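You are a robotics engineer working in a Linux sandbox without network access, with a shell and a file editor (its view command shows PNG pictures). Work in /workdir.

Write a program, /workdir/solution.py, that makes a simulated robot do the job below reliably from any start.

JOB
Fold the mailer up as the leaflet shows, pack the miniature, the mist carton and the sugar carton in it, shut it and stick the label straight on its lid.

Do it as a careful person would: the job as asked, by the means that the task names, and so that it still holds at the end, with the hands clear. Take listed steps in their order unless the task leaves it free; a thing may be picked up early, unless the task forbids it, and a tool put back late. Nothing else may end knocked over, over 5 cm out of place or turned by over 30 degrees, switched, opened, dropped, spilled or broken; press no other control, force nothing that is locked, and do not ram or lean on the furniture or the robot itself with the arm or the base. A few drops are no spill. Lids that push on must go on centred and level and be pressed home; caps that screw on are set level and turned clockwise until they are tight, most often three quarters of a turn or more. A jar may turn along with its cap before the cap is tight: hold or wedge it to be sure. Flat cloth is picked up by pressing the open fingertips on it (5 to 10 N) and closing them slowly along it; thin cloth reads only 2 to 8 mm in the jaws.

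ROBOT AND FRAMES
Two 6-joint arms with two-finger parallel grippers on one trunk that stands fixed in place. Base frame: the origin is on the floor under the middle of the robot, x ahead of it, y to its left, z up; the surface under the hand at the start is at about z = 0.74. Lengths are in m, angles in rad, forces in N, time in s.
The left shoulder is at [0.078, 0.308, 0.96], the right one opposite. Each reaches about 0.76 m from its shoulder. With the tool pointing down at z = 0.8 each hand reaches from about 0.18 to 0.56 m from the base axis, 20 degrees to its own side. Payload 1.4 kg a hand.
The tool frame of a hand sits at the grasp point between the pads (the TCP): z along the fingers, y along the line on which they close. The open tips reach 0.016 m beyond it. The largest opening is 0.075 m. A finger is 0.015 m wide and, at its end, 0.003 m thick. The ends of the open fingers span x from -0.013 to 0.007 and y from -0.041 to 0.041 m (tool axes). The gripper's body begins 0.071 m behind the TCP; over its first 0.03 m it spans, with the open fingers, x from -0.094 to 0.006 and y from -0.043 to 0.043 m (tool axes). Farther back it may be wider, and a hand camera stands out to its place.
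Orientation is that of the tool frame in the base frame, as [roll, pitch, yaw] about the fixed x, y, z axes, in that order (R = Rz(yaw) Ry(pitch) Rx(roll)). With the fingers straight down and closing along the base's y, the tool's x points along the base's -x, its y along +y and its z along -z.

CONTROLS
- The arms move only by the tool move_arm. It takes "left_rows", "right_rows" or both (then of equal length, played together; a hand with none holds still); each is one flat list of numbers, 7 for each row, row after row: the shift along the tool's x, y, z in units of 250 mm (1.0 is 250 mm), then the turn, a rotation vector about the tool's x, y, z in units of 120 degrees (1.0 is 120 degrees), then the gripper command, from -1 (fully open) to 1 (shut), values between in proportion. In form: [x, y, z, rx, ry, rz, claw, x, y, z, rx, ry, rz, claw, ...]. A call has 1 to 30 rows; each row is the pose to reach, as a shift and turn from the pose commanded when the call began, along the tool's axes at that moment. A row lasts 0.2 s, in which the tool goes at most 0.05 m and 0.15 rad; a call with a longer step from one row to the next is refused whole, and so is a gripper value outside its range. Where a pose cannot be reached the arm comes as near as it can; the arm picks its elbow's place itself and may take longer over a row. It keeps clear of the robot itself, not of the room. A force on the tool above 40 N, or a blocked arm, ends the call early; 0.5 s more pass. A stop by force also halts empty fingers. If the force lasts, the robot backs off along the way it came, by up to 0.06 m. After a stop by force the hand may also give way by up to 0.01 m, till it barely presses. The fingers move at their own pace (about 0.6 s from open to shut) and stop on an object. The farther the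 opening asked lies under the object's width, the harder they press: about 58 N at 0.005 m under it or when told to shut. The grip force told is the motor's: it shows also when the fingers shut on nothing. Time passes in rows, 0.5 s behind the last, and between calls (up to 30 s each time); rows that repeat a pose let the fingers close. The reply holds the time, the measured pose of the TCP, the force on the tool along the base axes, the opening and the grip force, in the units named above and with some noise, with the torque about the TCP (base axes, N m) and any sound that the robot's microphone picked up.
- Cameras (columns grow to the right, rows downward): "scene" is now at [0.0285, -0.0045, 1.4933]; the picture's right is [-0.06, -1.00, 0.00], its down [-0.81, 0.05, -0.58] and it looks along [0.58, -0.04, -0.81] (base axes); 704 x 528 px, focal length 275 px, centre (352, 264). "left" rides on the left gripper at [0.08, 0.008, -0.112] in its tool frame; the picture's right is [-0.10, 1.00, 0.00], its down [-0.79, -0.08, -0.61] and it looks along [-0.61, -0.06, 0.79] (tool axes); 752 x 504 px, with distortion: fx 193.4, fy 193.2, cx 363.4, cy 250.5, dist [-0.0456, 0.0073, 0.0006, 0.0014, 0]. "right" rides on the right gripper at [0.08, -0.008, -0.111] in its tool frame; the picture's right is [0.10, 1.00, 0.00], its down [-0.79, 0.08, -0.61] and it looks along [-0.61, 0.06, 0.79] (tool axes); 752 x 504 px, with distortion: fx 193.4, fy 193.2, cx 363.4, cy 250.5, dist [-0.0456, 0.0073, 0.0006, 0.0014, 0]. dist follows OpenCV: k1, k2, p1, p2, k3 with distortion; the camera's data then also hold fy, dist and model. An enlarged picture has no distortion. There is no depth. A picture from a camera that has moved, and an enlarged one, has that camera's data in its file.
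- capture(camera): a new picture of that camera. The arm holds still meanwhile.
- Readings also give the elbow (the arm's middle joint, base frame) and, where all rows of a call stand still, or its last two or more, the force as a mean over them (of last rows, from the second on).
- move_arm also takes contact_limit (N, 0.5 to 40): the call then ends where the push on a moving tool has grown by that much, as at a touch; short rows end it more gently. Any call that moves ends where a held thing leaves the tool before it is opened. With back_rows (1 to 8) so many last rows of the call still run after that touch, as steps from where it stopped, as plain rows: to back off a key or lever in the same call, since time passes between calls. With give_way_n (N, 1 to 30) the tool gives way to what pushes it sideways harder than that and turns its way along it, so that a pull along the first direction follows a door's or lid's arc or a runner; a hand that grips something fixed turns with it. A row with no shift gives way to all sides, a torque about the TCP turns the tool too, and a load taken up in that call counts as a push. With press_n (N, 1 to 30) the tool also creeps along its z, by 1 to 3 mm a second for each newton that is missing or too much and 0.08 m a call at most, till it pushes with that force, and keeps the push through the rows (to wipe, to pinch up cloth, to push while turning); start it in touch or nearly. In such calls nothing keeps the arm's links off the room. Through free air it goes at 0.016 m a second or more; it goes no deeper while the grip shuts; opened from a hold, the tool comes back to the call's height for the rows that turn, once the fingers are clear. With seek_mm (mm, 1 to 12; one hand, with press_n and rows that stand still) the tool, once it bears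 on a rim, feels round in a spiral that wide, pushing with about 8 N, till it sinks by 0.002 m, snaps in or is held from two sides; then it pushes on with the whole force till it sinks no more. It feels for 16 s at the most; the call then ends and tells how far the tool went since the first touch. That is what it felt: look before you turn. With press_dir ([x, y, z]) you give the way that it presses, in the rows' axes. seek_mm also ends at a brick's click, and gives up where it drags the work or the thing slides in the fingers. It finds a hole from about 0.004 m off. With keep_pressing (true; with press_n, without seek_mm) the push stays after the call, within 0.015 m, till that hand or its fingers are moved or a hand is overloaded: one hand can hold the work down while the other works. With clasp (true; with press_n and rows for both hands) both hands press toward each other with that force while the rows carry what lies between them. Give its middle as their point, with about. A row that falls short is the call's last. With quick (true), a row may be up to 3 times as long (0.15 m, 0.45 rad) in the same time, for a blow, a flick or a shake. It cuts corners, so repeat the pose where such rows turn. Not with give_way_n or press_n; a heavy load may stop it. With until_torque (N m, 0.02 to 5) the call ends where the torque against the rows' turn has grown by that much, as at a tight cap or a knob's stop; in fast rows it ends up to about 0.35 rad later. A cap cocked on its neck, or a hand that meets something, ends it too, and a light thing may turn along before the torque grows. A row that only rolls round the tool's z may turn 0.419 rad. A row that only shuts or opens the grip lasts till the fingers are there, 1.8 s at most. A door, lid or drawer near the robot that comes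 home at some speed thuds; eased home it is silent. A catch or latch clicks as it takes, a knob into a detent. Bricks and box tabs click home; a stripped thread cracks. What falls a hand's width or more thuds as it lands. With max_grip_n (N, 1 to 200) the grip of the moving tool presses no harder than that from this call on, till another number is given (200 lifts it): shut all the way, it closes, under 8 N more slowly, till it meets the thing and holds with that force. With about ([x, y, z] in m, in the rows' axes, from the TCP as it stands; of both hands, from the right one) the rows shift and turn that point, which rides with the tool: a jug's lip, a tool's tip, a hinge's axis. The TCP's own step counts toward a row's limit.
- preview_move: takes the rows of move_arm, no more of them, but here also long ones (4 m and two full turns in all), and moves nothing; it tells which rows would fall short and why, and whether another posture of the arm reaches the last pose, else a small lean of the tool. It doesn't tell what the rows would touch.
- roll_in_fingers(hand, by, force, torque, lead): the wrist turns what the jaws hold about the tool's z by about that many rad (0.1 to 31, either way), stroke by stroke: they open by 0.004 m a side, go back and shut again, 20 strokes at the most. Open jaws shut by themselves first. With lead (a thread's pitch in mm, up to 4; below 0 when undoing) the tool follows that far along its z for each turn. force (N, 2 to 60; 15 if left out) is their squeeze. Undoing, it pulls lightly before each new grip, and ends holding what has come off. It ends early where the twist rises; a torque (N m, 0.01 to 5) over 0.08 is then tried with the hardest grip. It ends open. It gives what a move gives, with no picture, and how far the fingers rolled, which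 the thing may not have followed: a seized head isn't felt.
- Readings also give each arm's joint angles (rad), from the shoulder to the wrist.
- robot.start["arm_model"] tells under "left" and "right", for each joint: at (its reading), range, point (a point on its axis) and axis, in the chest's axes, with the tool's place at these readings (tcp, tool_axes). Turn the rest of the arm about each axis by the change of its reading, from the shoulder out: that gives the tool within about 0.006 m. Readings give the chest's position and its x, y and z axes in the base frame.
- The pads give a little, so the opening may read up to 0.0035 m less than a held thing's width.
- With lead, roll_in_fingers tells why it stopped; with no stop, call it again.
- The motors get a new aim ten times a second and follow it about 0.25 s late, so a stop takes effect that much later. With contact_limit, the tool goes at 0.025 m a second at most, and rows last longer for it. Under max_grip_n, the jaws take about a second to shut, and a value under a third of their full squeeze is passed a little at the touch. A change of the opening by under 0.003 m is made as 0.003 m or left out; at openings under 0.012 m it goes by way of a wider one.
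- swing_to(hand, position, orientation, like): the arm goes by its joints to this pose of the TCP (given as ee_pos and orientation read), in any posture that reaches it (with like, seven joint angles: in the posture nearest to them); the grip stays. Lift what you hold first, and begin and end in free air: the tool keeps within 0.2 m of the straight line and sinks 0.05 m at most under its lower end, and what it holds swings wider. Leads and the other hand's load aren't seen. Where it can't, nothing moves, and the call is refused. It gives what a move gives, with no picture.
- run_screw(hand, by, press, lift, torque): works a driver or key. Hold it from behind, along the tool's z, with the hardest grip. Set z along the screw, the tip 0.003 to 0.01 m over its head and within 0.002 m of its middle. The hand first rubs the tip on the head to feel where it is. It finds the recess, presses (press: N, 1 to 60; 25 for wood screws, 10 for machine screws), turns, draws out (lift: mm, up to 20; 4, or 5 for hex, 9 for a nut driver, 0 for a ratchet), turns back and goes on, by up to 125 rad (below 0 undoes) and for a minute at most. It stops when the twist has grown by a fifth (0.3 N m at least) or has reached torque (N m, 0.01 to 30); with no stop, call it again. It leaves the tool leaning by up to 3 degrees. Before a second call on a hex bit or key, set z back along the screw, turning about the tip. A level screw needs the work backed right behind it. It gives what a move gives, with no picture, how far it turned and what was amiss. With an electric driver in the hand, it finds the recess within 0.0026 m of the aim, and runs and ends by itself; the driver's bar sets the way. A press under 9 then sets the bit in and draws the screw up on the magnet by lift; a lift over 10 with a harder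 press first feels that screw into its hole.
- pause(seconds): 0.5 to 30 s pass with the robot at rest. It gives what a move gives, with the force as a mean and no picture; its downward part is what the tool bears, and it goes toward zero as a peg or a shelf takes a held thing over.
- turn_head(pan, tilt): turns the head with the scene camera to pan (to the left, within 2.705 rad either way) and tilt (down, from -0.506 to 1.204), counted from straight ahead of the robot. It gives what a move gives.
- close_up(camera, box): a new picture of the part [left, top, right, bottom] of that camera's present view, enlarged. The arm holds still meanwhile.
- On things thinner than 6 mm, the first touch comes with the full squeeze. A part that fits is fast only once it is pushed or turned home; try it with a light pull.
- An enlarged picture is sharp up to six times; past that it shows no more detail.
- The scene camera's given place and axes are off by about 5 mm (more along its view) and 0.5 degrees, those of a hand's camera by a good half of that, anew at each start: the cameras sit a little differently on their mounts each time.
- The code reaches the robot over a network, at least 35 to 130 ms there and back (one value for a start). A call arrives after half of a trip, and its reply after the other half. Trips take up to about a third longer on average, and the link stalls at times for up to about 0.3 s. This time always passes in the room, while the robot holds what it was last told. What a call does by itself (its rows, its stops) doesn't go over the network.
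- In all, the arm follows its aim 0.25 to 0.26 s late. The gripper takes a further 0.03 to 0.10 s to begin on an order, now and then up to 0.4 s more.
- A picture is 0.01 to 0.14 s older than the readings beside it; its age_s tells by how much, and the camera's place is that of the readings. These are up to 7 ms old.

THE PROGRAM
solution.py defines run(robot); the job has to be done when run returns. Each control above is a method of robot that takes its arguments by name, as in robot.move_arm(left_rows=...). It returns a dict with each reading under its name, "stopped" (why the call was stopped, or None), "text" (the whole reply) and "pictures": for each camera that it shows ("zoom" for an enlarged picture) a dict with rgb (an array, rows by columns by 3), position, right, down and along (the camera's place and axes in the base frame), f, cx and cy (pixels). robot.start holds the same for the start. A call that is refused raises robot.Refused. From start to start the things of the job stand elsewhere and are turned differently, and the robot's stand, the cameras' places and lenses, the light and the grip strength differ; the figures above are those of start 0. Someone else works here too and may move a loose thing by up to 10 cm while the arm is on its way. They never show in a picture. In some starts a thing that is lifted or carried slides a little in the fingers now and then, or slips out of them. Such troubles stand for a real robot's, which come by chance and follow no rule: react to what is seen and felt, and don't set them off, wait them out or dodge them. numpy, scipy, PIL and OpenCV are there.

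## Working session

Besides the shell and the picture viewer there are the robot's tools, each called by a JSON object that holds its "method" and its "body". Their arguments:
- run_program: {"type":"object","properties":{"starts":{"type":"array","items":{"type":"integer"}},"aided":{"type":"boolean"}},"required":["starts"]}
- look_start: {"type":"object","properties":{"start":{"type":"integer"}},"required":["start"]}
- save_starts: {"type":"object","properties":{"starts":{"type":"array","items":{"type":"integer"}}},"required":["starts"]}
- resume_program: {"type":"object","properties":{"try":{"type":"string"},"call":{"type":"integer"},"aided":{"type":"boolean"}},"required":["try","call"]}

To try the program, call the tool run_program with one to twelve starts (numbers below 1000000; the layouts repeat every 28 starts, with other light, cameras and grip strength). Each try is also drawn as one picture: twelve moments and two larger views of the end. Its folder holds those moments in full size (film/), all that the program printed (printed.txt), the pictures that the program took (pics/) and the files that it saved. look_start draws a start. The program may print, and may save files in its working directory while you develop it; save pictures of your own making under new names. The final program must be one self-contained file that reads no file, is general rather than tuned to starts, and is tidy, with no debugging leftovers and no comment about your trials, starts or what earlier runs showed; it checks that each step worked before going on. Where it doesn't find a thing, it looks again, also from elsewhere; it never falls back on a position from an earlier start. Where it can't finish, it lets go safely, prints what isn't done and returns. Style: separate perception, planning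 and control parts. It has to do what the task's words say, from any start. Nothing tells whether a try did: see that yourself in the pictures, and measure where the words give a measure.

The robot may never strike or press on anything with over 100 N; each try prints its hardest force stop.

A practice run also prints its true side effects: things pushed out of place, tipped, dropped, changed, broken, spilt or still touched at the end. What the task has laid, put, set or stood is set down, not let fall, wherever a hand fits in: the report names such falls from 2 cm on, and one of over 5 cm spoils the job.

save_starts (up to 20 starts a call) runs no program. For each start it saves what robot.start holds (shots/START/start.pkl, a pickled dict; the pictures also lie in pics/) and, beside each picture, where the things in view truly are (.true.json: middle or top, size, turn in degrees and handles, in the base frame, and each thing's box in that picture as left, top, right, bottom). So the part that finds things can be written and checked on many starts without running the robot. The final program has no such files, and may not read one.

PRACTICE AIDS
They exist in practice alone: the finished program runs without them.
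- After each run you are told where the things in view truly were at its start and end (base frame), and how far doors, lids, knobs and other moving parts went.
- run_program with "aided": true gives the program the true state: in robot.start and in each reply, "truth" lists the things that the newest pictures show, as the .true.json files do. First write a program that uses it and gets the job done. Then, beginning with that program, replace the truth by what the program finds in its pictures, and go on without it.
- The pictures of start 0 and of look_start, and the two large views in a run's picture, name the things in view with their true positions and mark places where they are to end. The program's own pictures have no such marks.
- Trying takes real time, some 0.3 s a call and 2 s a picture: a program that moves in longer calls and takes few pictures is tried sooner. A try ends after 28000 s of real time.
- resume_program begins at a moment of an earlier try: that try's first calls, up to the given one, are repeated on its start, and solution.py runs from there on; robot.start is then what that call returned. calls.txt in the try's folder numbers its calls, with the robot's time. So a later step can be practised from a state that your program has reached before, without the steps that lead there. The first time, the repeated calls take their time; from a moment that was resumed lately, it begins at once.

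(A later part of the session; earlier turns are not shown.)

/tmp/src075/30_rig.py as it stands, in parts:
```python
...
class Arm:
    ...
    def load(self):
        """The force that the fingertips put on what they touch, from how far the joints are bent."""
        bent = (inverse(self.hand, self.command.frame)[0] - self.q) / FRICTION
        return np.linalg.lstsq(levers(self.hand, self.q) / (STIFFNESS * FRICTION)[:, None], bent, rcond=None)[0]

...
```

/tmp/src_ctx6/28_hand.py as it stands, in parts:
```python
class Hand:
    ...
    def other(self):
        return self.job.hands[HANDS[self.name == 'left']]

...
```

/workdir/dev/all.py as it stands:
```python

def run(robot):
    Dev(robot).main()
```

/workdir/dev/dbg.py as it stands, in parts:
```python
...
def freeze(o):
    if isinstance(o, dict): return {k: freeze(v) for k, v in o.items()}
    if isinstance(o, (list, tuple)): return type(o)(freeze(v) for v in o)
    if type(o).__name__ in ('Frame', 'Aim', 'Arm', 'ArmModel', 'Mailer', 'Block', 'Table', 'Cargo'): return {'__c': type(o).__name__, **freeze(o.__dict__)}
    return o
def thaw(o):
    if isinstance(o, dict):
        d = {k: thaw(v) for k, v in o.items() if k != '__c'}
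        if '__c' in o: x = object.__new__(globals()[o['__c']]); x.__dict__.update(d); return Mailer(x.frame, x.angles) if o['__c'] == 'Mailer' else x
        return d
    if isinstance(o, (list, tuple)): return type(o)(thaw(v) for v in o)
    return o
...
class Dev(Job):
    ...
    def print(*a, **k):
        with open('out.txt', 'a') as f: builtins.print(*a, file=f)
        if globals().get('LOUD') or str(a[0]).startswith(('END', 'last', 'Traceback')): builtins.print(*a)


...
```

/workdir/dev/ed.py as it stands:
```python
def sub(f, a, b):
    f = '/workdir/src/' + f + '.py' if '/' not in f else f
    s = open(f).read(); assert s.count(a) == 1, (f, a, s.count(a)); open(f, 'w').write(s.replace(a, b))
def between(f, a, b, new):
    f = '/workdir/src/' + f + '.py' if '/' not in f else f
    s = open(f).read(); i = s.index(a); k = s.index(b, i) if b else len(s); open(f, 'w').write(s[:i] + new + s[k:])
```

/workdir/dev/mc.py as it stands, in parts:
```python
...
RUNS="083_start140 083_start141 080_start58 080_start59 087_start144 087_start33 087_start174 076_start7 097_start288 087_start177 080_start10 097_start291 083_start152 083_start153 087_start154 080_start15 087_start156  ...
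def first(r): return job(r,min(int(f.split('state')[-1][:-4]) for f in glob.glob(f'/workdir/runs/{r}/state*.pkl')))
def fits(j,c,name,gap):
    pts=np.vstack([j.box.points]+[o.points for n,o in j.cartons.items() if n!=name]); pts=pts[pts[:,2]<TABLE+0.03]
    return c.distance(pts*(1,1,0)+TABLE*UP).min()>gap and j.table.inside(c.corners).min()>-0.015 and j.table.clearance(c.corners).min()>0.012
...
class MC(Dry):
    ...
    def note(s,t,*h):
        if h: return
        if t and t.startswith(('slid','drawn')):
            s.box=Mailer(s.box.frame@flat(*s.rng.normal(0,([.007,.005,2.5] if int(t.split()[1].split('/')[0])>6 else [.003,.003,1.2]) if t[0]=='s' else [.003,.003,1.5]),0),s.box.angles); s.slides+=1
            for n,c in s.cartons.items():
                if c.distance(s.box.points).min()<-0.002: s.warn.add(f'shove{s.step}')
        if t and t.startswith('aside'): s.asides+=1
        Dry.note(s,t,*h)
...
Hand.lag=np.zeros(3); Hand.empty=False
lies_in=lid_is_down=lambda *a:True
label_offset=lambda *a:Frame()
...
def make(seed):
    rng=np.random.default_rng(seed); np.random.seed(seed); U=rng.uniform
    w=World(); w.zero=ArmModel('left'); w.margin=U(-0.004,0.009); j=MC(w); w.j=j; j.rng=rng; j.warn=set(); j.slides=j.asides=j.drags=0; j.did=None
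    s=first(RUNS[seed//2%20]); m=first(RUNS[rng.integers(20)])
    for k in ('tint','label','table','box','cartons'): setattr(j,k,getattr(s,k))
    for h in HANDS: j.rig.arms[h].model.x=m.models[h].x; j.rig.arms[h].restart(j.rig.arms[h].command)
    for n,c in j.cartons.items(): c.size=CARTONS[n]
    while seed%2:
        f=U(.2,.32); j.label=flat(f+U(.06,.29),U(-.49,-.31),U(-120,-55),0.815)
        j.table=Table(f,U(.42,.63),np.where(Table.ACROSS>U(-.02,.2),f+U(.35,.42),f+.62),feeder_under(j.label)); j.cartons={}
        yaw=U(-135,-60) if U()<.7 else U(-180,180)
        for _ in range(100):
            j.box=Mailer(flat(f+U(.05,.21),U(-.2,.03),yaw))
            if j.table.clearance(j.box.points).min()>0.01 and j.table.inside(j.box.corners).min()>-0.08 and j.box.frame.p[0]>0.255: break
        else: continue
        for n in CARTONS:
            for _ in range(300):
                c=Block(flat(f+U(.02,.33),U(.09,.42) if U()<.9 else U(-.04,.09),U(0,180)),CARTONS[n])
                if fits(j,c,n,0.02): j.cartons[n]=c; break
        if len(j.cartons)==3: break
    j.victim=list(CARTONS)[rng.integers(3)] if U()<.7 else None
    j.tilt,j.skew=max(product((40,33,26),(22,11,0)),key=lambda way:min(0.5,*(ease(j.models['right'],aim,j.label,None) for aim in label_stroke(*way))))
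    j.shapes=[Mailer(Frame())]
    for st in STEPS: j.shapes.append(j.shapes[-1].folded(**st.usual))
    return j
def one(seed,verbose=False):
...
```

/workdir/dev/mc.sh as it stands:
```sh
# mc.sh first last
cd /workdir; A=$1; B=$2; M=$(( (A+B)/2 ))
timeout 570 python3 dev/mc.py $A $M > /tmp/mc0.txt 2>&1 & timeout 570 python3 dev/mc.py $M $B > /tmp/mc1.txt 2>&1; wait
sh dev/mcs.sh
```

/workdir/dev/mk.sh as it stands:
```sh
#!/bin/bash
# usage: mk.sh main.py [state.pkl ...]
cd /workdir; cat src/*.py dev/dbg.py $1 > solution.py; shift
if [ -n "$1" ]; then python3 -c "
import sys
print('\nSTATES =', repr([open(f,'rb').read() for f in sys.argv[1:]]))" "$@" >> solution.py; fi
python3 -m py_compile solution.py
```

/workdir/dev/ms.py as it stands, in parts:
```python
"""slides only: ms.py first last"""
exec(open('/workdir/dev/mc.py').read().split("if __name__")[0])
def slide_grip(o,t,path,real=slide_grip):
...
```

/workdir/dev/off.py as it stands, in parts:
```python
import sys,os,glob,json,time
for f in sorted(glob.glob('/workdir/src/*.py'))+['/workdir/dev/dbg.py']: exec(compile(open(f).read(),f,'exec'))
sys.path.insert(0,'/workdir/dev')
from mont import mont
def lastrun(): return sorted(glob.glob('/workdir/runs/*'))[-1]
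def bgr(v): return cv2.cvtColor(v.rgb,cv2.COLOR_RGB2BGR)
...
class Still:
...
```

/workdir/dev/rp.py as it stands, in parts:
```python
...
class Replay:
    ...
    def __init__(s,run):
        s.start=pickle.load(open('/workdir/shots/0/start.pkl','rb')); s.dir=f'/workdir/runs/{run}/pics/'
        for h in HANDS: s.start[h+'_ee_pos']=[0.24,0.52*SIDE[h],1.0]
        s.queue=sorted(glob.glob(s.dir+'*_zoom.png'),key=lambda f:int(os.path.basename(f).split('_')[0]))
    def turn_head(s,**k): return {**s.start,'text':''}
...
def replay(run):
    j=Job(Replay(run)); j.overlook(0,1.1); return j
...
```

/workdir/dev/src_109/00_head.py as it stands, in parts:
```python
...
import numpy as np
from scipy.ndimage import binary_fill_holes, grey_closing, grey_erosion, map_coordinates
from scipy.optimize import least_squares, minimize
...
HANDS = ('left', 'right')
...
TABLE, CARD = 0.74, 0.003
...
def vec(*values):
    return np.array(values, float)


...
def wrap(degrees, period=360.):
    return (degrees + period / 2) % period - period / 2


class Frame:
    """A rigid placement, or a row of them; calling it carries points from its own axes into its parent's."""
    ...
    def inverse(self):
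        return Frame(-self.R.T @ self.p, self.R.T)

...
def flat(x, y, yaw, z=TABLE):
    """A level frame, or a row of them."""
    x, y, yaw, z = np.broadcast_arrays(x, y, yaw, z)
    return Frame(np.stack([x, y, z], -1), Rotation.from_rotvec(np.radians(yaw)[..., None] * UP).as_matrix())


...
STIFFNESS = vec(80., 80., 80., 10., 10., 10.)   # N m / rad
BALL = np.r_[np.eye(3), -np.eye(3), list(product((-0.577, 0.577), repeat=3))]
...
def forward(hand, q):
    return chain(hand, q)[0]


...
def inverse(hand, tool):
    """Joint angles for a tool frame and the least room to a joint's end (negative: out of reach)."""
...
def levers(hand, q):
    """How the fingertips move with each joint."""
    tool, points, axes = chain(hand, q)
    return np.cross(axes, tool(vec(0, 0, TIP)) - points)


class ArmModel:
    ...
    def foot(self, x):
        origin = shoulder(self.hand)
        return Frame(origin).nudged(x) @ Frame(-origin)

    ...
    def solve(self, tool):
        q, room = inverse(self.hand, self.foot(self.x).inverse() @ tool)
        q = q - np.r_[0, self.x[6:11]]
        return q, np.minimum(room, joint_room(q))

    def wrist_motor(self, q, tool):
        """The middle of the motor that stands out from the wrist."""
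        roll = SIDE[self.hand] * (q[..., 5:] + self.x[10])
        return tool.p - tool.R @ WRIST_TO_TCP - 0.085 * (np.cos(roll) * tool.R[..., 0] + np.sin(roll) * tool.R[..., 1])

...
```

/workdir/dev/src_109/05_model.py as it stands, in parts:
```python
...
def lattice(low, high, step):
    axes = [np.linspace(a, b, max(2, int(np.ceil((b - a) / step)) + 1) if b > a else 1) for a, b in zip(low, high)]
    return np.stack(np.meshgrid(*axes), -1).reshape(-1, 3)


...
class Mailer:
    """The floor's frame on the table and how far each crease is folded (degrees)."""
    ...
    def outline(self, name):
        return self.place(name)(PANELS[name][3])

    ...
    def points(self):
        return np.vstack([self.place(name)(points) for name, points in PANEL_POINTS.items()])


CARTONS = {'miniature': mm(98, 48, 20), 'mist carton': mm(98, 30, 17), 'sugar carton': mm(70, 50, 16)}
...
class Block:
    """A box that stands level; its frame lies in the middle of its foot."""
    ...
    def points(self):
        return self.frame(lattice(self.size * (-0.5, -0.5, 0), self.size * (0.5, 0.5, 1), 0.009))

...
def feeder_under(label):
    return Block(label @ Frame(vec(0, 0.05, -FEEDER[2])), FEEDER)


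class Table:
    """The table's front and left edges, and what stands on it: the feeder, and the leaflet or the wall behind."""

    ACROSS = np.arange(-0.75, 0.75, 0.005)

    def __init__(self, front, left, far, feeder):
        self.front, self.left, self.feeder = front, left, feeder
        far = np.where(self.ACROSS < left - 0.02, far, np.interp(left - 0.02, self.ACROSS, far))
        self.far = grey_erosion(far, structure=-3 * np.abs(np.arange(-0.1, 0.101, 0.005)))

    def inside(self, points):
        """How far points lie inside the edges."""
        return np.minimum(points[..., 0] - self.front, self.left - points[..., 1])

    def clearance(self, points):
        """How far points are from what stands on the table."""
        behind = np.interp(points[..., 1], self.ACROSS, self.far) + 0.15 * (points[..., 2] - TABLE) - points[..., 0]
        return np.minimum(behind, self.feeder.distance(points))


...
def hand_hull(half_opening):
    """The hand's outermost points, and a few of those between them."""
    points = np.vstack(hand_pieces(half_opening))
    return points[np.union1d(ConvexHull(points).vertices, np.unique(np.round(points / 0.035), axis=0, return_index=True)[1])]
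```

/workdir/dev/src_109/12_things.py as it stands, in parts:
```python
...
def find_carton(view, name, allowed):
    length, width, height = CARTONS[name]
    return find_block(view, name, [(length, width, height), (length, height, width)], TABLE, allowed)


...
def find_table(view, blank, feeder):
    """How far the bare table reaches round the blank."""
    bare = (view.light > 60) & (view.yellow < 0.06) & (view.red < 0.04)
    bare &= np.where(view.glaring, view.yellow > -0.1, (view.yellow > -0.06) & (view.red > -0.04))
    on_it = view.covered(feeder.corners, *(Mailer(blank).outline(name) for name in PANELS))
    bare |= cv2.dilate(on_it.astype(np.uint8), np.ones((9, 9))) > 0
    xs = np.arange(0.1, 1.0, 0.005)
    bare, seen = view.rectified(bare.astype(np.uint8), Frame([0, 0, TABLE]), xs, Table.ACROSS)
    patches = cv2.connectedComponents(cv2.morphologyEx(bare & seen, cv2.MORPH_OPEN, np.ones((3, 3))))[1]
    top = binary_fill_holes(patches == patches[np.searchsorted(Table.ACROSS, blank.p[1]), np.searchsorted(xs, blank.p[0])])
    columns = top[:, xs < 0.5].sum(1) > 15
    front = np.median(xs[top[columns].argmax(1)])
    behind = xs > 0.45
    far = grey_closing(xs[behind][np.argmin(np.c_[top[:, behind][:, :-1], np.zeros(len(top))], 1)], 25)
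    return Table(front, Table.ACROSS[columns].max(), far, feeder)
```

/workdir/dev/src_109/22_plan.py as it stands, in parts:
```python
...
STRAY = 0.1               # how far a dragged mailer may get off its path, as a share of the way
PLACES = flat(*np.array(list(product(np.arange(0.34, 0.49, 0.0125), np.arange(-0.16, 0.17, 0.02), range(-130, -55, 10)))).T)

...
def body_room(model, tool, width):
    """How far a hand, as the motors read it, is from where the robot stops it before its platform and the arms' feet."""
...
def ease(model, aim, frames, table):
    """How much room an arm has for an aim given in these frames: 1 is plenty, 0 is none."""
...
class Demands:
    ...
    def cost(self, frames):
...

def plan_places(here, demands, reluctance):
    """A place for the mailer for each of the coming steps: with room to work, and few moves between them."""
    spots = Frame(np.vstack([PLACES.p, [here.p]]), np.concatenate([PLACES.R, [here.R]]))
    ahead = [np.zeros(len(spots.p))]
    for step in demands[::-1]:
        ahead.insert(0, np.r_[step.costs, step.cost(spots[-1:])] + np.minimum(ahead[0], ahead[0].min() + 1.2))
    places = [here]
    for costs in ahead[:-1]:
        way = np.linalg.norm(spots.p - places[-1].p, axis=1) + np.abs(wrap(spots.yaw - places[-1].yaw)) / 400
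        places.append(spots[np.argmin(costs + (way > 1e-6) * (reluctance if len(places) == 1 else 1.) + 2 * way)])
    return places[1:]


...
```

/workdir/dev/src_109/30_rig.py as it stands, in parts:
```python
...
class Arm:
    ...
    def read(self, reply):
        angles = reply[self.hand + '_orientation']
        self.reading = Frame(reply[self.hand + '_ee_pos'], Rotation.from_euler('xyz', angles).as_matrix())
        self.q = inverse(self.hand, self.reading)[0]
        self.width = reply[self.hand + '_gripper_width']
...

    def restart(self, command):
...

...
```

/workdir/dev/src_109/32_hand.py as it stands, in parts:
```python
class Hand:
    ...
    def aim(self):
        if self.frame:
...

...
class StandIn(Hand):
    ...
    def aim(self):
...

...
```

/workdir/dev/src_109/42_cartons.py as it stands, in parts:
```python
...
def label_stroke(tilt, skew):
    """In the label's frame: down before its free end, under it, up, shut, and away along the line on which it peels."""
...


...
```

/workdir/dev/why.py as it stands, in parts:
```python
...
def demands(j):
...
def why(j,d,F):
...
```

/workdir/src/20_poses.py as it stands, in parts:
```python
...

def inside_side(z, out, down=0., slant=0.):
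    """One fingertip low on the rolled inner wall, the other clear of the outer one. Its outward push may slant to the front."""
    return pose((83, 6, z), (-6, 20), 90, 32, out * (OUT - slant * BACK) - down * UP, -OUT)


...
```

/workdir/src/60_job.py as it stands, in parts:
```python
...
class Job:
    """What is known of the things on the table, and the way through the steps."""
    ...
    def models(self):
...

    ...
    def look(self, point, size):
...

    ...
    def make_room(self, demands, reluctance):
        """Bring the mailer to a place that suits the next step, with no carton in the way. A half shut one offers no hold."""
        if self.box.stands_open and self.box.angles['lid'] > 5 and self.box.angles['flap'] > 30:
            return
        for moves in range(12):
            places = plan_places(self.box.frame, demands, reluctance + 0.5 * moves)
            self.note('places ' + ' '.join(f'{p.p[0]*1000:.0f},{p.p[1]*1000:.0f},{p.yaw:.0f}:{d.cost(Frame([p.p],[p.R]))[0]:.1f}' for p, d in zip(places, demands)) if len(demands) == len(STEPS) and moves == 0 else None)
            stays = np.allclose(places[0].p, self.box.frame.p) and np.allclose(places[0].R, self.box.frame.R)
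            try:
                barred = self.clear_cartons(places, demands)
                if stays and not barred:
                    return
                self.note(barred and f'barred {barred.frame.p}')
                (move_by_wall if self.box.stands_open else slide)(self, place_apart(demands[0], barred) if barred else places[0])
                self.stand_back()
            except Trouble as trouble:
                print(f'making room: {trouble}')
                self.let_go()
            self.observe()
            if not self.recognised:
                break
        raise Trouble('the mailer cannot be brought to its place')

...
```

View /workdir/pics/m.png

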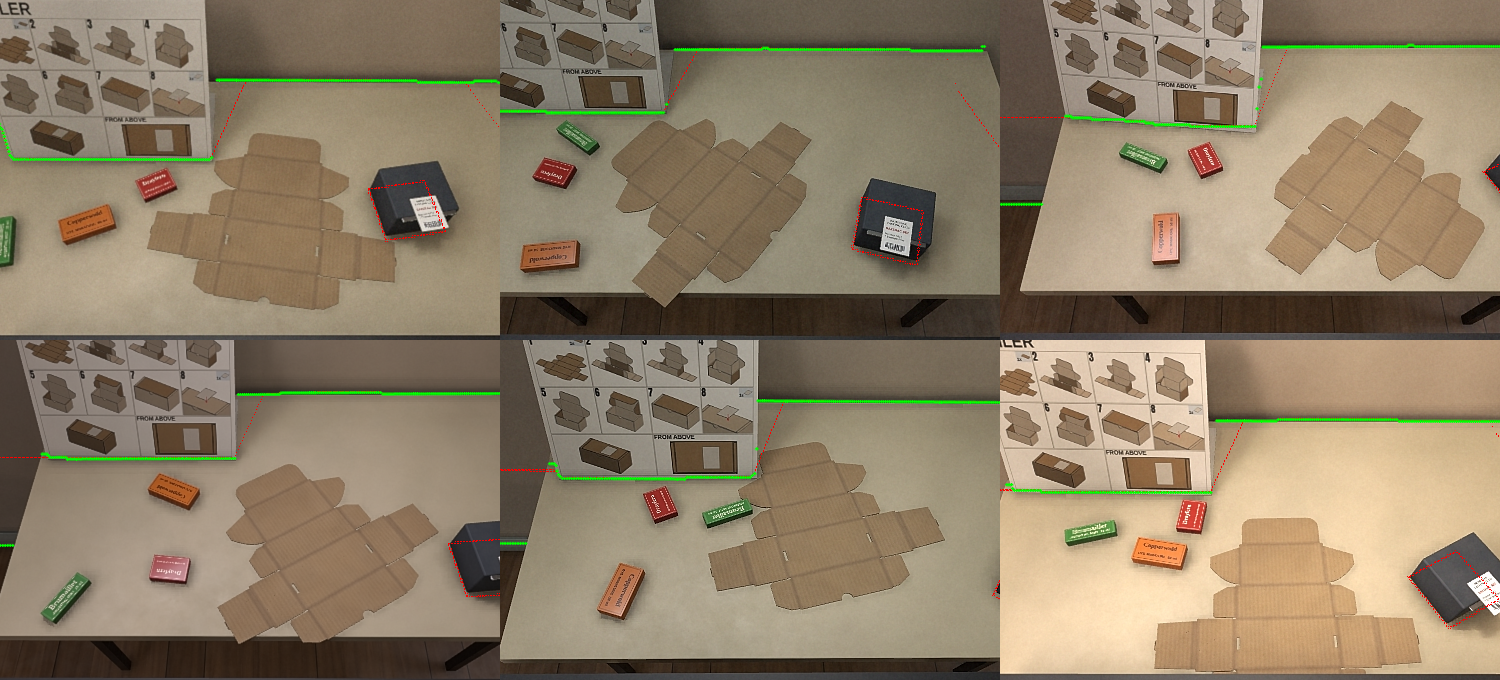

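```bash
cd /workdir && cat > /tmp/lay.py <<'EOF'
exec(open('/workdir/dev/rp.py').read())
runs={}
for r in sorted(glob.glob('/workdir/runs/*')):
    b=os.path.basename(r)
    if int(b[:3])>=76 and int(b[:3]) in (76,80,83,87,96,98,102,105,109,110) and len(glob.glob(r+'/pics/*_scene.png'))>1: runs[int(b.split('start')[1])%28]=b
out={}
for k in range(28):
    run=runs.get(k)
    if not run: print(k,'none'); continue
    raw={}
    def init(s,front,left,far,feeder,o=Table.__init__): raw['far']=far; o(s,front,left,far,feeder)
    keep=Table.__init__; Table.__init__=init; j=replay(run); Table.__init__=keep
    f=sorted(glob.glob(j.rig.robot.dir+'*_zoom.png'),key=lambda f:int(os.path.basename(f).split('_')[0]))
    cart={}
    for n in CARTONS:
        for g in f[5:14]:
            j.rig.robot.queue=[g]; v=j.look(vec(.45,0,TABLE),1.05)
            c=find_carton(v,n,lambda p:j.table.inside(p)>0 and j.table.clearance(p)>0)
            if c: cart[n]=c; break
    far=raw['far']; i=np.flatnonzero((Table.ACROSS>-0.3)&(far<np.interp(-0.25,Table.ACROSS,far)-0.1))[0]
    out[k]=dict(front=j.table.front,left=j.table.left,far=far,label=freeze(j.label),box=freeze(j.box),cartons=freeze(cart),tint=j.tint)
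    print(k,run[:3],'front %.2f left %.2f leaflet x %.2f y %.2f feeder %.2f %.2f %.0f gap %.2f box %.2f %.2f'%(j.table.front,j.table.left,far[i+3],Table.ACROSS[i],*j.table.feeder.frame.p[:2],j.label.yaw,Table.ACROSS[i]-j.table.feeder.frame.p[1],*j.box.frame.p[:2]),len(cart))
pickle.dump(out,open('/workdir/dev/layouts.pkl','wb'))
M=[]
for r in sorted(glob.glob('/workdir/runs/*')):
    if int(os.path.basename(r)[:3]) in (76,80,83,87,98,109,110):
        s=glob.glob(r+'/state*.pkl')
        if s: a=pickle.load(open(min(s,key=lambda f:int(f.split('state')[-1][:-4])),'rb'))['rig']['arms']; M.append({h:a[h]['model']['x'] for h in HANDS})
pickle.dump(M,open('/workdir/dev/models.pkl','wb')); print(len(M))
EOF
time python3 /tmp/lay.py
```

```text
0 098 front 0.26 left 0.44 leaflet x 0.68 y 0.02 feeder 0.60 -0.45 -83 gap 0.47 box 0.47 -0.18 3
1 105 front 0.28 left 0.58 leaflet x 0.67 y 0.17 feeder 0.38 -0.39 -65 gap 0.56 box 0.47 0.03 3
2 102 front 0.27 left 0.56 leaflet x 0.66 y 0.12 feeder 0.52 -0.35 -84 gap 0.47 box 0.39 -0.03 3
3 096 front 0.23 left 0.47 leaflet x 0.61 y 0.05 feeder 0.44 -0.48 -103 gap 0.53 box 0.39 -0.10 3
4 110 front 0.32 left 0.52 leaflet x 0.72 y 0.02 feeder 0.60 -0.36 -90 gap 0.38 box 0.42 -0.06 3
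5 098 front 0.28 left 0.59 leaflet x 0.69 y 0.15 feeder 0.47 -0.37 -101 gap 0.51 box 0.43 -0.03 3
6 098 front 0.21 left 0.63 leaflet x 0.58 y 0.16 feeder 0.36 -0.32 -105 gap 0.48 box 0.38 0.01 3
7 105 front 0.28 left 0.53 leaflet x 0.63 y 0.05 feeder 0.47 -0.38 -61 gap 0.42 box 0.38 -0.09 3
8 109 front 0.22 left 0.47 leaflet x 0.62 y 0.03 feeder 0.53 -0.41 -77 gap 0.44 box 0.33 -0.16 3
9 109 front 0.32 left 0.53 leaflet x 0.84 y 0.02 feeder 0.54 -0.38 -69 gap 0.40 box 0.41 -0.10 3
10 109 front 0.32 left 0.47 leaflet x 0.69 y 0.04 feeder 0.65 -0.48 -118 gap 0.51 box 0.44 -0.14 3
11 105 front 0.20 left 0.52 leaflet x 0.57 y 0.08 feeder 0.32 -0.40 -57 gap 0.48 box 0.36 -0.07 3
12 109 front 0.28 left 0.53 leaflet x 0.68 y 0.09 feeder 0.37 -0.41 -67 gap 0.50 box 0.44 -0.01 3
13 109 front 0.32 left 0.58 leaflet x 0.74 y 0.16 feeder 0.49 -0.36 -93 gap 0.52 box 0.53 -0.08 3
14 110 front 0.27 left 0.48 leaflet x 0.67 y 0.06 feeder 0.60 -0.39 -62 gap 0.45 box 0.39 -0.04 3
15 109 front 0.32 left 0.57 leaflet x 0.72 y 0.13 feeder 0.43 -0.38 -93 gap 0.51 box 0.46 -0.04 3
16 110 front 0.20 left 0.53 leaflet x 0.58 y 0.09 feeder 0.36 -0.38 -61 gap 0.47 box 0.25 -0.06 3
17 110 front 0.20 left 0.53 leaflet x 0.57 y 0.07 feeder 0.35 -0.43 -81 gap 0.49 box 0.30 -0.06 3
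18 110 front 0.28 left 0.57 leaflet x 0.68 y 0.12 feeder 0.47 -0.40 -109 gap 0.52 box 0.39 -0.04 3
19 110 front 0.27 left 0.47 leaflet x 0.66 y 0.02 feeder 0.48 -0.49 -77 gap 0.51 box 0.45 -0.05 3
20 110 front 0.28 left 0.42 leaflet x 0.65 y -0.02 feeder 0.50 -0.55 -66 gap 0.53 box 0.51 -0.20 3
21 110 front 0.26 left 0.48 leaflet x 0.68 y 0.04 feeder 0.40 -0.46 -85 gap 0.50 box 0.40 -0.16 3
22 110 front 0.23 left 0.44 leaflet x 0.62 y -0.01 feeder 0.35 -0.53 -123 gap 0.52 box 0.44 -0.15 3
23 110 front 0.20 left 0.59 leaflet x 0.56 y 0.09 feeder 0.44 -0.31 -81 gap 0.39 box 0.36 -0.04 3
24 102 front 0.21 left 0.47 leaflet x 0.63 y 0.03 feeder 0.47 -0.44 -57 gap 0.46 box 0.39 -0.16 3
25 110 front 0.27 left 0.63 leaflet x 0.69 y 0.20 feeder 0.39 -0.26 -105 gap 0.46 box 0.45 0.05 3
26 102 front 0.27 left 0.62 leaflet x 0.74 y 0.16 feeder 0.49 -0.28 -56 gap 0.44 box 0.45 0.09 3
27 102 front 0.27 left 0.48 leaflet x 0.67 y 0.06 feeder 0.57 -0.43 -114 gap 0.49 box 0.42 -0.11 3
84
real	0m33.161s
user	0m31.945s
sys	0m0.611s
```

```bash
cd /workdir && cat > /tmp/e.py <<'EOF'
exec(open('/workdir/dev/ed.py').read())
between('05_model','    ACROSS = np.arange','    def inside','''    CELL = 0.005
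    AHEAD, ACROSS = np.arange(0.1, 1.0, CELL), np.arange(-0.75, 0.75, CELL)

    def __init__(self, front, left, far, feeder):
        self.front, self.left, self.feeder = front, left, feeder
        self.far = far  # DEV
        free = self.AHEAD[:, None] < np.interp(np.minimum(self.ACROSS, left - 0.02), self.ACROSS, far)
        self.room = self.CELL * (distance_transform_edt(free) - distance_transform_edt(~free))

''')
sub('05_model','''        behind = np.interp(points[..., 1], self.ACROSS, self.far) + 0.15 * (points[..., 2] - TABLE) - points[..., 0]
''','''        x, y, z = np.reshape(points, (-1, 3)).T
        cells = np.array([x - 0.15 * (z - TABLE) - self.AHEAD[0], y - self.ACROSS[0]]) / self.CELL
        behind = map_coordinates(self.room, cells, order=1, mode='nearest').reshape(points.shape[:-1])
''')
sub('05_model','"""How far points are from what stands on the table."""','"""How far points are from what stands on the table; the leaflet leans back."""')
sub('00_head','binary_fill_holes, grey_closing, grey_erosion, map_coordinates','binary_fill_holes, distance_transform_edt, grey_closing, map_coordinates')
sub('12_things','xs = np.arange(0.1, 1.0, 0.005)','xs = Table.AHEAD')
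sub('22_plan','np.arange(-0.16, 0.17, 0.02)','np.arange(-0.18, 0.25, 0.02)')
sub('/workdir/dev/dbg.py',"    if type(o).__name__ in ('Frame',","    if type(o).__name__ == 'Table': return {'__c': 'Table', **freeze({k: v for k, v in o.__dict__.items() if k != 'room'})}\n    if type(o).__name__ in ('Frame',")
sub('/workdir/dev/dbg.py',"        if '__c' in o: x =","        if o.get('__c') == 'Table': return Table(**d)\n        if '__c' in o: x =")
EOF
python3 /tmp/e.py; cat > dev/census.py <<'EOF'
# census.py A B [steps]: best robust cost per step; seed%28 = layout; seeds >= 1000 shift leaflet and feeder at random
import os; os.environ['OMP_NUM_THREADS']=os.environ['OPENBLAS_NUM_THREADS']='1'
_n=__name__; __name__='x'; exec(open('/workdir/dev/why.py').read()); __name__=_n
LAY=pickle.load(open('/workdir/dev/layouts.pkl','rb')); MOD=pickle.load(open('/workdir/dev/models.pkl','rb'))
def layout(j,seed,rng):
    L=LAY[seed%28]; m=MOD[rng.integers(len(MOD))]; U=rng.uniform
    for h in HANDS: j.rig.arms[h].model.x=m[h]; j.rig.arms[h].restart(j.rig.arms[h].command)
    j.tint,j.label,j.box,j.cartons=L['tint'],thaw(L['label']),thaw(L['box']),thaw(L['cartons']); j.table=Table(L['front'],L['left'],L['far'],feeder_under(j.label))
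    while seed>=1000:
        def moved(K): return Frame(vec(L['front']-K['front'],L['left']-K['left'],0))
        A,B=LAY[rng.integers(28)],LAY[rng.integers(28)]
        j.label=moved(A)@thaw(A['label']); j.table.feeder=feeder_under(j.label); j.box=Mailer(moved(B)@thaw(B['box']).frame)
        j.cartons={n:Block(moved(B)@c.frame,c.size) for n,c in thaw(B['cartons']).items()}
        if min(j.table.clearance(o.points).min() for o in [j.box,*j.cartons.values()])>0.005 and j.box.frame.p[0]>.245 and min(c.frame.p[0] for c in j.cartons.values())>.21 and .275<j.label.p[0]<.62: break
def base(seed):
    j=Job(Still(pickle.load(open('/workdir/shots/0/start.pkl','rb')))); layout(j,seed,np.random.default_rng(seed))
    j.tilt,j.skew=max(product((40,33,26),(22,11,0)),key=lambda way:min(0.5,*(ease(j.models['right'],aim,j.label,None) for aim in label_stroke(*way)))); return j
JIT=flat(*np.random.default_rng(0).normal(0,[.005,.005,2],(20,3)).T,0)
if __name__=='__main__':
  for seed in range(int(sys.argv[1]),int(sys.argv[2])):
    j=base(seed); D=demands(j); out=''
    for k in (map(int,sys.argv[3].split(',')) if len(sys.argv)>3 else (0,1,2,3,4,5,6,7,10,11,12,13,14)):
        d=D(k); F=PLACES[int(np.argmin(d.costs))]; ok=np.mean(d.cost(F@JIT)<20)
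        if d.costs.min()>2.5 or ok<0.8: out+=f' {k}:{d.costs.min():.1f}/{ok:.1f}({F.p[0]:.3f},{F.p[1]:.2f},{F.yaw:.0f})'
    if out: print(seed,f'L{seed%28}',out,flush=True)
EOF
time (python3 dev/census.py 0 14 > /tmp/c0.txt 2>&1 & python3 dev/census.py 14 28 > /tmp/c1.txt 2>&1; wait); cat /tmp/c0.txt /tmp/c1.txt
```

```text
23 L23  1:5.2/0.2(0.378,-0.08,-100) 5:40.3/0.0(0.415,-0.18,-90)
25 L25  5:2.8/0.7(0.453,0.04,-100)
real	1m26.639s
user	2m34.055s
sys	0m15.889s
```

```bash
cd /workdir && time (python3 dev/census.py 1000 1050 > /tmp/c0.txt 2>&1 & python3 dev/census.py 1050 1100 > /tmp/c1.txt 2>&1; wait); cat /tmp/c0.txt /tmp/c1.txt; cat > /tmp/w.py <<'EOF'
__name__='x'; exec(open('/workdir/dev/census.py').read())
j=base(int(sys.argv[1])); d=demands(j)(int(sys.argv[2]))
for a in sys.argv[3:]: why(j,d,flat(*map(float,a.split(','))))
EOF
python3 /tmp/w.py 23 1 0.378,-0.08,-100 0.39,-0.04,-100 0.39,-0.06,-110; python3 /tmp/w.py 23 5 0.41,-0.01,-100 0.41,-0.03,-110 0.40,-0.02,-90
```

```text
1059 L23  1:31.8/0.0(0.440,-0.08,-70) 5:30.8/0.0(0.440,-0.08,-70)
1087 L23  1:2.4/0.5(0.403,-0.06,-90) 5:3.2/0.5(0.415,-0.06,-90)
[ 0.378 -0.08 ] -100 cost 5.6 corners 0.02 inside 4.84
    left [ -45. -109.   12.] [-0.  0.  0.] joint 4.04 hull 8.60 wrist 13.56 all 0.39 notable 0.39 q [ 1.11  0.43  2.45 -0.4   1.69 -0.71]
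    right [45. 20.  3.] [ -0.  -0. -22.] joint 7.25 hull 0.75 wrist 4.95 all 0.75 notable 1.00 q [0.28 0.72 1.86 0.41 1.23 0.41]
[ 0.39 -0.04] -100 cost 40.3 corners -0.89 inside 5.32
    left [-105.  -69.   28.] [-0.  0.  0.] joint 2.90 hull 2.77 wrist 0.03 all 0.03 notable 1.00 q [0.2  1.13 1.44 1.07 0.57 0.12]
    right [45. 20. 23.] [0. 0. 0.] joint 6.21 hull 2.34 wrist 7.18 all 1.00 notable 1.00 q [0.37 0.73 1.73 0.49 1.25 0.5 ]
[ 0.39 -0.06] -110 cost 40.3 corners -0.01 inside 4.78
    left [-105.  -69.   28.] [-0.  0.  0.] joint 0.26 hull 0.98 wrist -1.90 all -1.90 notable 0.26 q [ 0.26  1.37  0.94  1.47  0.63 -0.05]
    right [45. 20.  3.] [ -0.  -0. -22.] joint 7.48 hull 1.00 wrist 5.68 all 1.00 notable 1.00 q [0.33 0.69 1.92 0.3  1.28 0.63]
[ 0.41 -0.01] -100 cost 40.3 corners -1.05 inside 6.12
    left [-255.    5.    8.] [-0.  0.  0.] joint 2.83 hull 0.01 wrist -2.56 all -2.56 notable 1.00 q [-0.21  1.12  1.25  1.    0.71 -0.28]
    right [90. 24. 34.] [ -0.  -0. -20.] joint 5.73 hull 4.85 wrist 11.44 all 0.45 notable 0.45 q [ 0.7   0.51  2.18 -0.12  2.15  0.62]
[ 0.41 -0.03] -110 cost 40.3 corners 0.03 inside 5.58
    left [-255.    5.    8.] [-0.  0.  0.] joint -0.53 hull -2.45 wrist -5.89 all -5.89 notable -0.53 q [-0.1   1.61  0.25  1.59  0.73 -0.38]
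    right [90. 24. 34.] [ -0.  -0. -20.] joint 5.65 hull 4.61 wrist 11.73 all 0.29 notable 0.29 q [0.72 0.49 2.19 0.01 2.25 0.82]
[ 0.4  -0.02] -90 cost 40.3 corners -1.06 inside 6.34
    left [-55. -50.  90.] [-0.  0.  0.] joint 6.44 hull 7.35 wrist 8.49 all 1.00 notable 1.00 q [ 0.64  0.38  1.92  0.54  1.2  -0.81]
    right [90. 24. 34.] [ -0.  -0. -20.] joint 5.16 hull 4.01 wrist 11.07 all 0.31 notable 0.31 q [ 0.64  0.49  2.26 -0.29  2.01  0.4 ]
real	4m56.746s
user	9m15.619s
sys	0m25.616s
```

```bash
cd /workdir && cat > /tmp/e.py <<'EOF'
exec(open('/workdir/dev/ed.py').read())
between('22_plan','def ease','def thinned','''def ease(model, aim, frames, table):
    """How much room an arm has for an aim given in these frames: 1 is plenty, 0 is none. At a pinch, a push may be weaker."""
    def off_body(told, margin=0.):
        return (body_room(model, model.foot(model.x).inverse() @ frames @ told, aim.width) - margin) / 0.022

    tool = frames @ aim.frame
    q, room = model.solve(tool)
    rooms = [room / 0.15]
    if table:
        rooms.append((table.clearance(tool(hand_hull(round(aim.width * 500)))).min(-1) - 0.006) / 0.025)
        rooms.append(table.clearance(model.wrist_motor(q, tool)[..., None, :] + 0.034 * BALL).min(-1) / 0.02)
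    if aim.push.any():
        usual = flat(0.41, 0., -90.) if frames.p.ndim > 1 else frames
        q = inverse(model.hand, usual @ aim.frame)[0]
        give = levers(model.hand, q) @ usual.R @ aim.push / STIFFNESS
        told, weaker = (usual.inverse() @ forward(model.hand, q + share * give) for share in (1, 0.55))
        rooms.append(model.solve(frames @ told)[1] / 0.1)
        rooms.append(np.maximum(off_body(told, 0.0003 * np.linalg.norm(aim.push)), 0.2 * np.minimum(off_body(weaker), 1)))
    else:
        rooms.append(off_body(aim.frame))
    return np.minimum(np.min(rooms, 0), 1.)


''')
between('22_plan','        least = np.minimum(self.table.clearance(frames(self.corners))','        for hand in HANDS:\n            for aim in self.aims[hand]:','''        clear = np.interp(self.table.clearance(frames(self.corners)).min(1), (-0.02, -0.008, 0.004, 0.02), (-0.5, 0, 0.2, 1))
        least = np.minimum(clear, self.table.inside(frames(self.shape.outline('floor'))).min(1) / 0.025)
''')
between('22_plan','    wanted = min(STRAY','        for angle in [turn]','''    way = np.linalg.norm(last - first) + abs(turn) / 230
    wanted, bows = min(STRAY * way, 0.045), lattice((-0.1, -0.125, 0), (0.1, 0.125, 0), 0.0251)
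    best = (-np.inf, None)
    for bow in bows[np.linalg.norm(bows, axis=1) < 0.6 * way + 0.001]:
''')
EOF
python3 /tmp/e.py; for s in 23 51 79 107 135 25 53; do python3 dev/census.py $s $((s+1)) 1,5,6; done; python3 /tmp/w.py 23 5 0.3775,0,-90 0.365,0,-90
```

```text
23 L23  1:3.8/0.8(0.378,-0.08,-100) 5:4.0/0.7(0.378,-0.00,-90)
51 L23  1:6.0/0.1(0.390,-0.02,-100) 5:4.0/0.7(0.378,-0.00,-90)
79 L23  1:3.8/0.8(0.378,-0.08,-100) 5:4.0/0.9(0.365,-0.02,-90)
107 L23  1:3.8/0.8(0.378,-0.08,-100) 5:4.0/0.9(0.365,-0.02,-90)
135 L23  1:6.0/0.1(0.390,-0.02,-100) 5:4.0/0.7(0.378,-0.00,-90)
25 L25  5:2.8/0.7(0.453,0.04,-100)
[0.378 0.   ] -90 cost 4.0 corners -0.02 inside 5.44
    left [-55. -50.  90.] [-0.  0.  0.] joint 6.65 hull 8.21 wrist 9.20 all 1.00 notable 1.00 q [ 0.63  0.28  2.06  0.51  1.2  -0.82]
    right [90. 24. 34.] [ -0.  -0. -20.] joint 5.07 hull 4.96 wrist 12.11 all 0.20 notable 0.20 q [ 0.73  0.47  2.28 -0.25  2.07  0.48]
[0.365 0.   ] -90 cost 4.3 corners -0.02 inside 4.94
    left [-100.    6.   24.] [-15.  -2. -11.] joint 6.92 hull 5.33 wrist 7.75 all 0.54 notable 0.54 q [0.62 0.51 2.02 0.36 1.83 0.64]
    right [90. 24. 34.] [ -0.  -0. -20.] joint 4.82 hull 5.12 wrist 12.23 all 0.14 notable 0.14 q [ 0.75  0.45  2.32 -0.26  2.08  0.51]
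```

```bash
cd /workdir && cat > /tmp/e.py <<'EOF'
exec(open('/workdir/dev/ed.py').read())
between('22_plan','    wanted, bows = ','        for angle in [turn]','''    wanted, best = min(STRAY * way, 0.045), (-np.inf, None)
    for bow in (mm(x, y, 0) for x, y in product(range(-100, 101, 25), range(-125, 126, 25)) if np.hypot(x, y) <= 600 * way):
''')
M='/workdir/dev/mc.py'
between(M,'    s=first(RUNS[seed//2%20])','    j.victim=','''    layout(j,seed,rng)
''')
between(M,'RUNS=','def fits','''exec('LAY='+open('/workdir/dev/census.py').read().split('LAY=',1)[1].split('def base')[0])
''')
sub(M,"lies_in=lid_is_down=","lies_in=front_shows=lid_is_down=")
sub(M,"[.003,.003,1.2]","[.005,.005,1.5]")
EOF
python3 /tmp/e.py; cat dev/mcs.sh; time sh dev/mc.sh 0 56
```

```text
cat /tmp/mc0.txt /tmp/mc1.txt > /tmp/mc.txt; echo "$(grep -c ' ok ' /tmp/mc.txt) ok of $(wc -l < /tmp/mc.txt)"
grep -vE "ok s([0-9]|1[0-2]) a[0-4] d[0-3] cpu[0-9]+$" /tmp/mc.txt | sed 's/the step "[^"]*" does not succeed//; s/the //g; s/ carton//g; s/ cpu[0-9]*//' | cut -c1-150 | head -${1:-40}
50 ok of 50
23 ok s15 a2 d0
45 ok s8 a3 d2 pushed
51 ok s38 a2 d0 [mailer cannot be brought to its place]x2
real	9m30.070s
user	18m24.084s
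sys	0m8.161s
```

```bash
cd /workdir && python3 /tmp/w.py 51 1 0.378,-0.08,-100 0.39,-0.02,-100 0.38,-0.02,-90 0.38,-0.04,-100 0.39,-0.06,-105;  python3 dev/mc.py v 23 2>&1 | grep -E "slid|drawn|==|room" | cut -c1-60 | tr '\n' ';'
```

```text
[ 0.378 -0.08 ] -100 cost 29.0 corners 0.02 inside 4.84
    left [ -45. -109.   12.] [-0.  0.  0.] joint 4.38 hull 8.60 wrist 13.56 all -0.14 notable -0.14 q [ 1.16  0.47  2.39 -0.35  1.77 -0.79]
    right [45. 20.  3.] [ -0.  -0. -22.] joint 7.55 hull 0.75 wrist 4.95 all 0.75 notable 1.00 q [0.27 0.69 1.92 0.39 1.22 0.41]
[ 0.39 -0.02] -100 cost 6.0 corners -0.39 inside 5.32
    left [-105.  -69.   28.] [-0.  0.  0.] joint 2.77 hull 2.77 wrist 0.09 all 0.09 notable 1.00 q [ 0.22  1.15  1.43  1.12  0.64 -0.01]
    right [45. 20. 23.] [0. 0. 0.] joint 6.31 hull 3.07 wrist 7.98 all 1.00 notable 1.00 q [0.4  0.72 1.76 0.48 1.25 0.55]
[ 0.38 -0.02] -90 cost 29.6 corners -0.12 inside 5.54
    left [ -45. -109.   12.] [-0.  0.  0.] joint 3.60 hull 9.80 wrist 14.74 all -0.17 notable -0.17 q [ 1.16  0.4   2.51 -0.37  1.87 -0.64]
    right [45. 20. 23.] [0. 0. 0.] joint 5.53 hull 3.71 wrist 8.22 all 1.00 notable 1.00 q [0.41 0.77 1.65 0.58 1.21 0.38]
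[ 0.38 -0.04] -100 cost 26.5 corners -0.40 inside 4.92
    left [ -45. -109.   12.] [-0.  0.  0.] joint 3.37 hull 9.91 wrist 15.08 all -0.02 notable -0.02 q [ 1.09  0.39  2.54 -0.44  1.73 -0.85]
    right [45. 20. 23.] [0. 0. 0.] joint 7.01 hull 2.39 wrist 7.21 all 1.00 notable 1.00 q [0.36 0.67 1.84 0.45 1.24 0.51]
[ 0.39 -0.06] -105 cost 40.3 corners 0.28 inside 5.04
    left [-105.  -69.   28.] [-0.  0.  0.] joint 1.97 hull 1.86 wrist -1.07 all -1.07 notable 1.00 q [ 0.31  1.25  1.19  1.24  0.63 -0.  ]
    right [45. 20. 23.] [0. 0. 0.] joint 7.43 hull 1.35 wrist 6.47 all 1.00 notable 1.00 q [0.31 0.64 1.89 0.42 1.25 0.55]
   0 slid 6/6 to [ 0.273 -0.03 ] -82;   0 slid 8/8 to [ 0.294 -0.02 ] -68;   0 slid 6/6 to [ 0.34 -0.02] -60;   1 slid 12/12 to [ 0.299 -0.039] -94;   1 slid 8/8 to [ 0.365 -0.06 ] -100;   2 slid 8/8 to [0.34 0.02] -100;   2 slid 5/5 to [0.34 0.02] -100;   2 slid 5/5 to [0.34 0.02] -100;   4 slid 7/7 to [ 0.353 -0.04 ] -100;   5 slid 6/6 to [ 0.358 -0.005] -91;   5 slid 5/5 to [ 0.378 -0.   ] -90;   6 drawn 14/14 to [0.403 0.18 ] -90;   7 drawn 14/14 to [ 0.378 -0.   ] -80;   11 drawn 8/8 to [0.415 0.06 ] -90;   12 drawn 8/8 to [ 0.415 -0.02 ] -90;
```

```bash
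cd /workdir && cat > /tmp/e.py <<'EOF'
exec(open('/workdir/dev/ed.py').read())
sub('22_plan','''def plan_places(''','''def way_between(one, other):
    """How far two places of the mailer are apart, their turn included."""
    return np.linalg.norm(one.p - other.p, axis=-1) + np.abs(wrap(one.yaw - other.yaw)) / 400


def plan_places(''')
sub('22_plan',"way = np.linalg.norm(spots.p - places[-1].p, axis=1) + np.abs(wrap(spots.yaw - places[-1].yaw)) / 400","way = way_between(spots, places[-1])")
sub('60_job',"stays = np.allclose(places[0].p, self.box.frame.p) and np.allclose(places[0].R, self.box.frame.R)","stays = way_between(places[0], self.box.frame) < max(0.001, 0.004 * (moves - 5))")
EOF
python3 /tmp/e.py
(python3 dev/mc.py l 51 79 107 135 163 191 1059 1087 > /tmp/mc0.txt 2>&1 & python3 dev/mc.py l 53 81 109 137 26 54 55 27 > /tmp/mc1.txt 2>&1; wait); sh dev/mcs.sh; sh dev/mc.sh 1000 1030;  sh dev/mk.sh dev/all.py
```

```text
16 ok of 16
51 ok s19 a2 d0 hit1
79 ok s16 a3 d0
107 ok s18 a2 d0
135 ok s20 a2 d0
163 ok s15 a2 d0
191 ok s19 a2 d0
Still running in the background as job /tmp/bash_jobs.1000/6782b0662f30 (pid 17535).
```

```bash
cd /workdir && sh dev/mcs.sh; tail -3 solution.py
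```

```text
30 ok of 30
1015 ok s8 a2 d4

def run(robot):
    Dev(robot).main()
```

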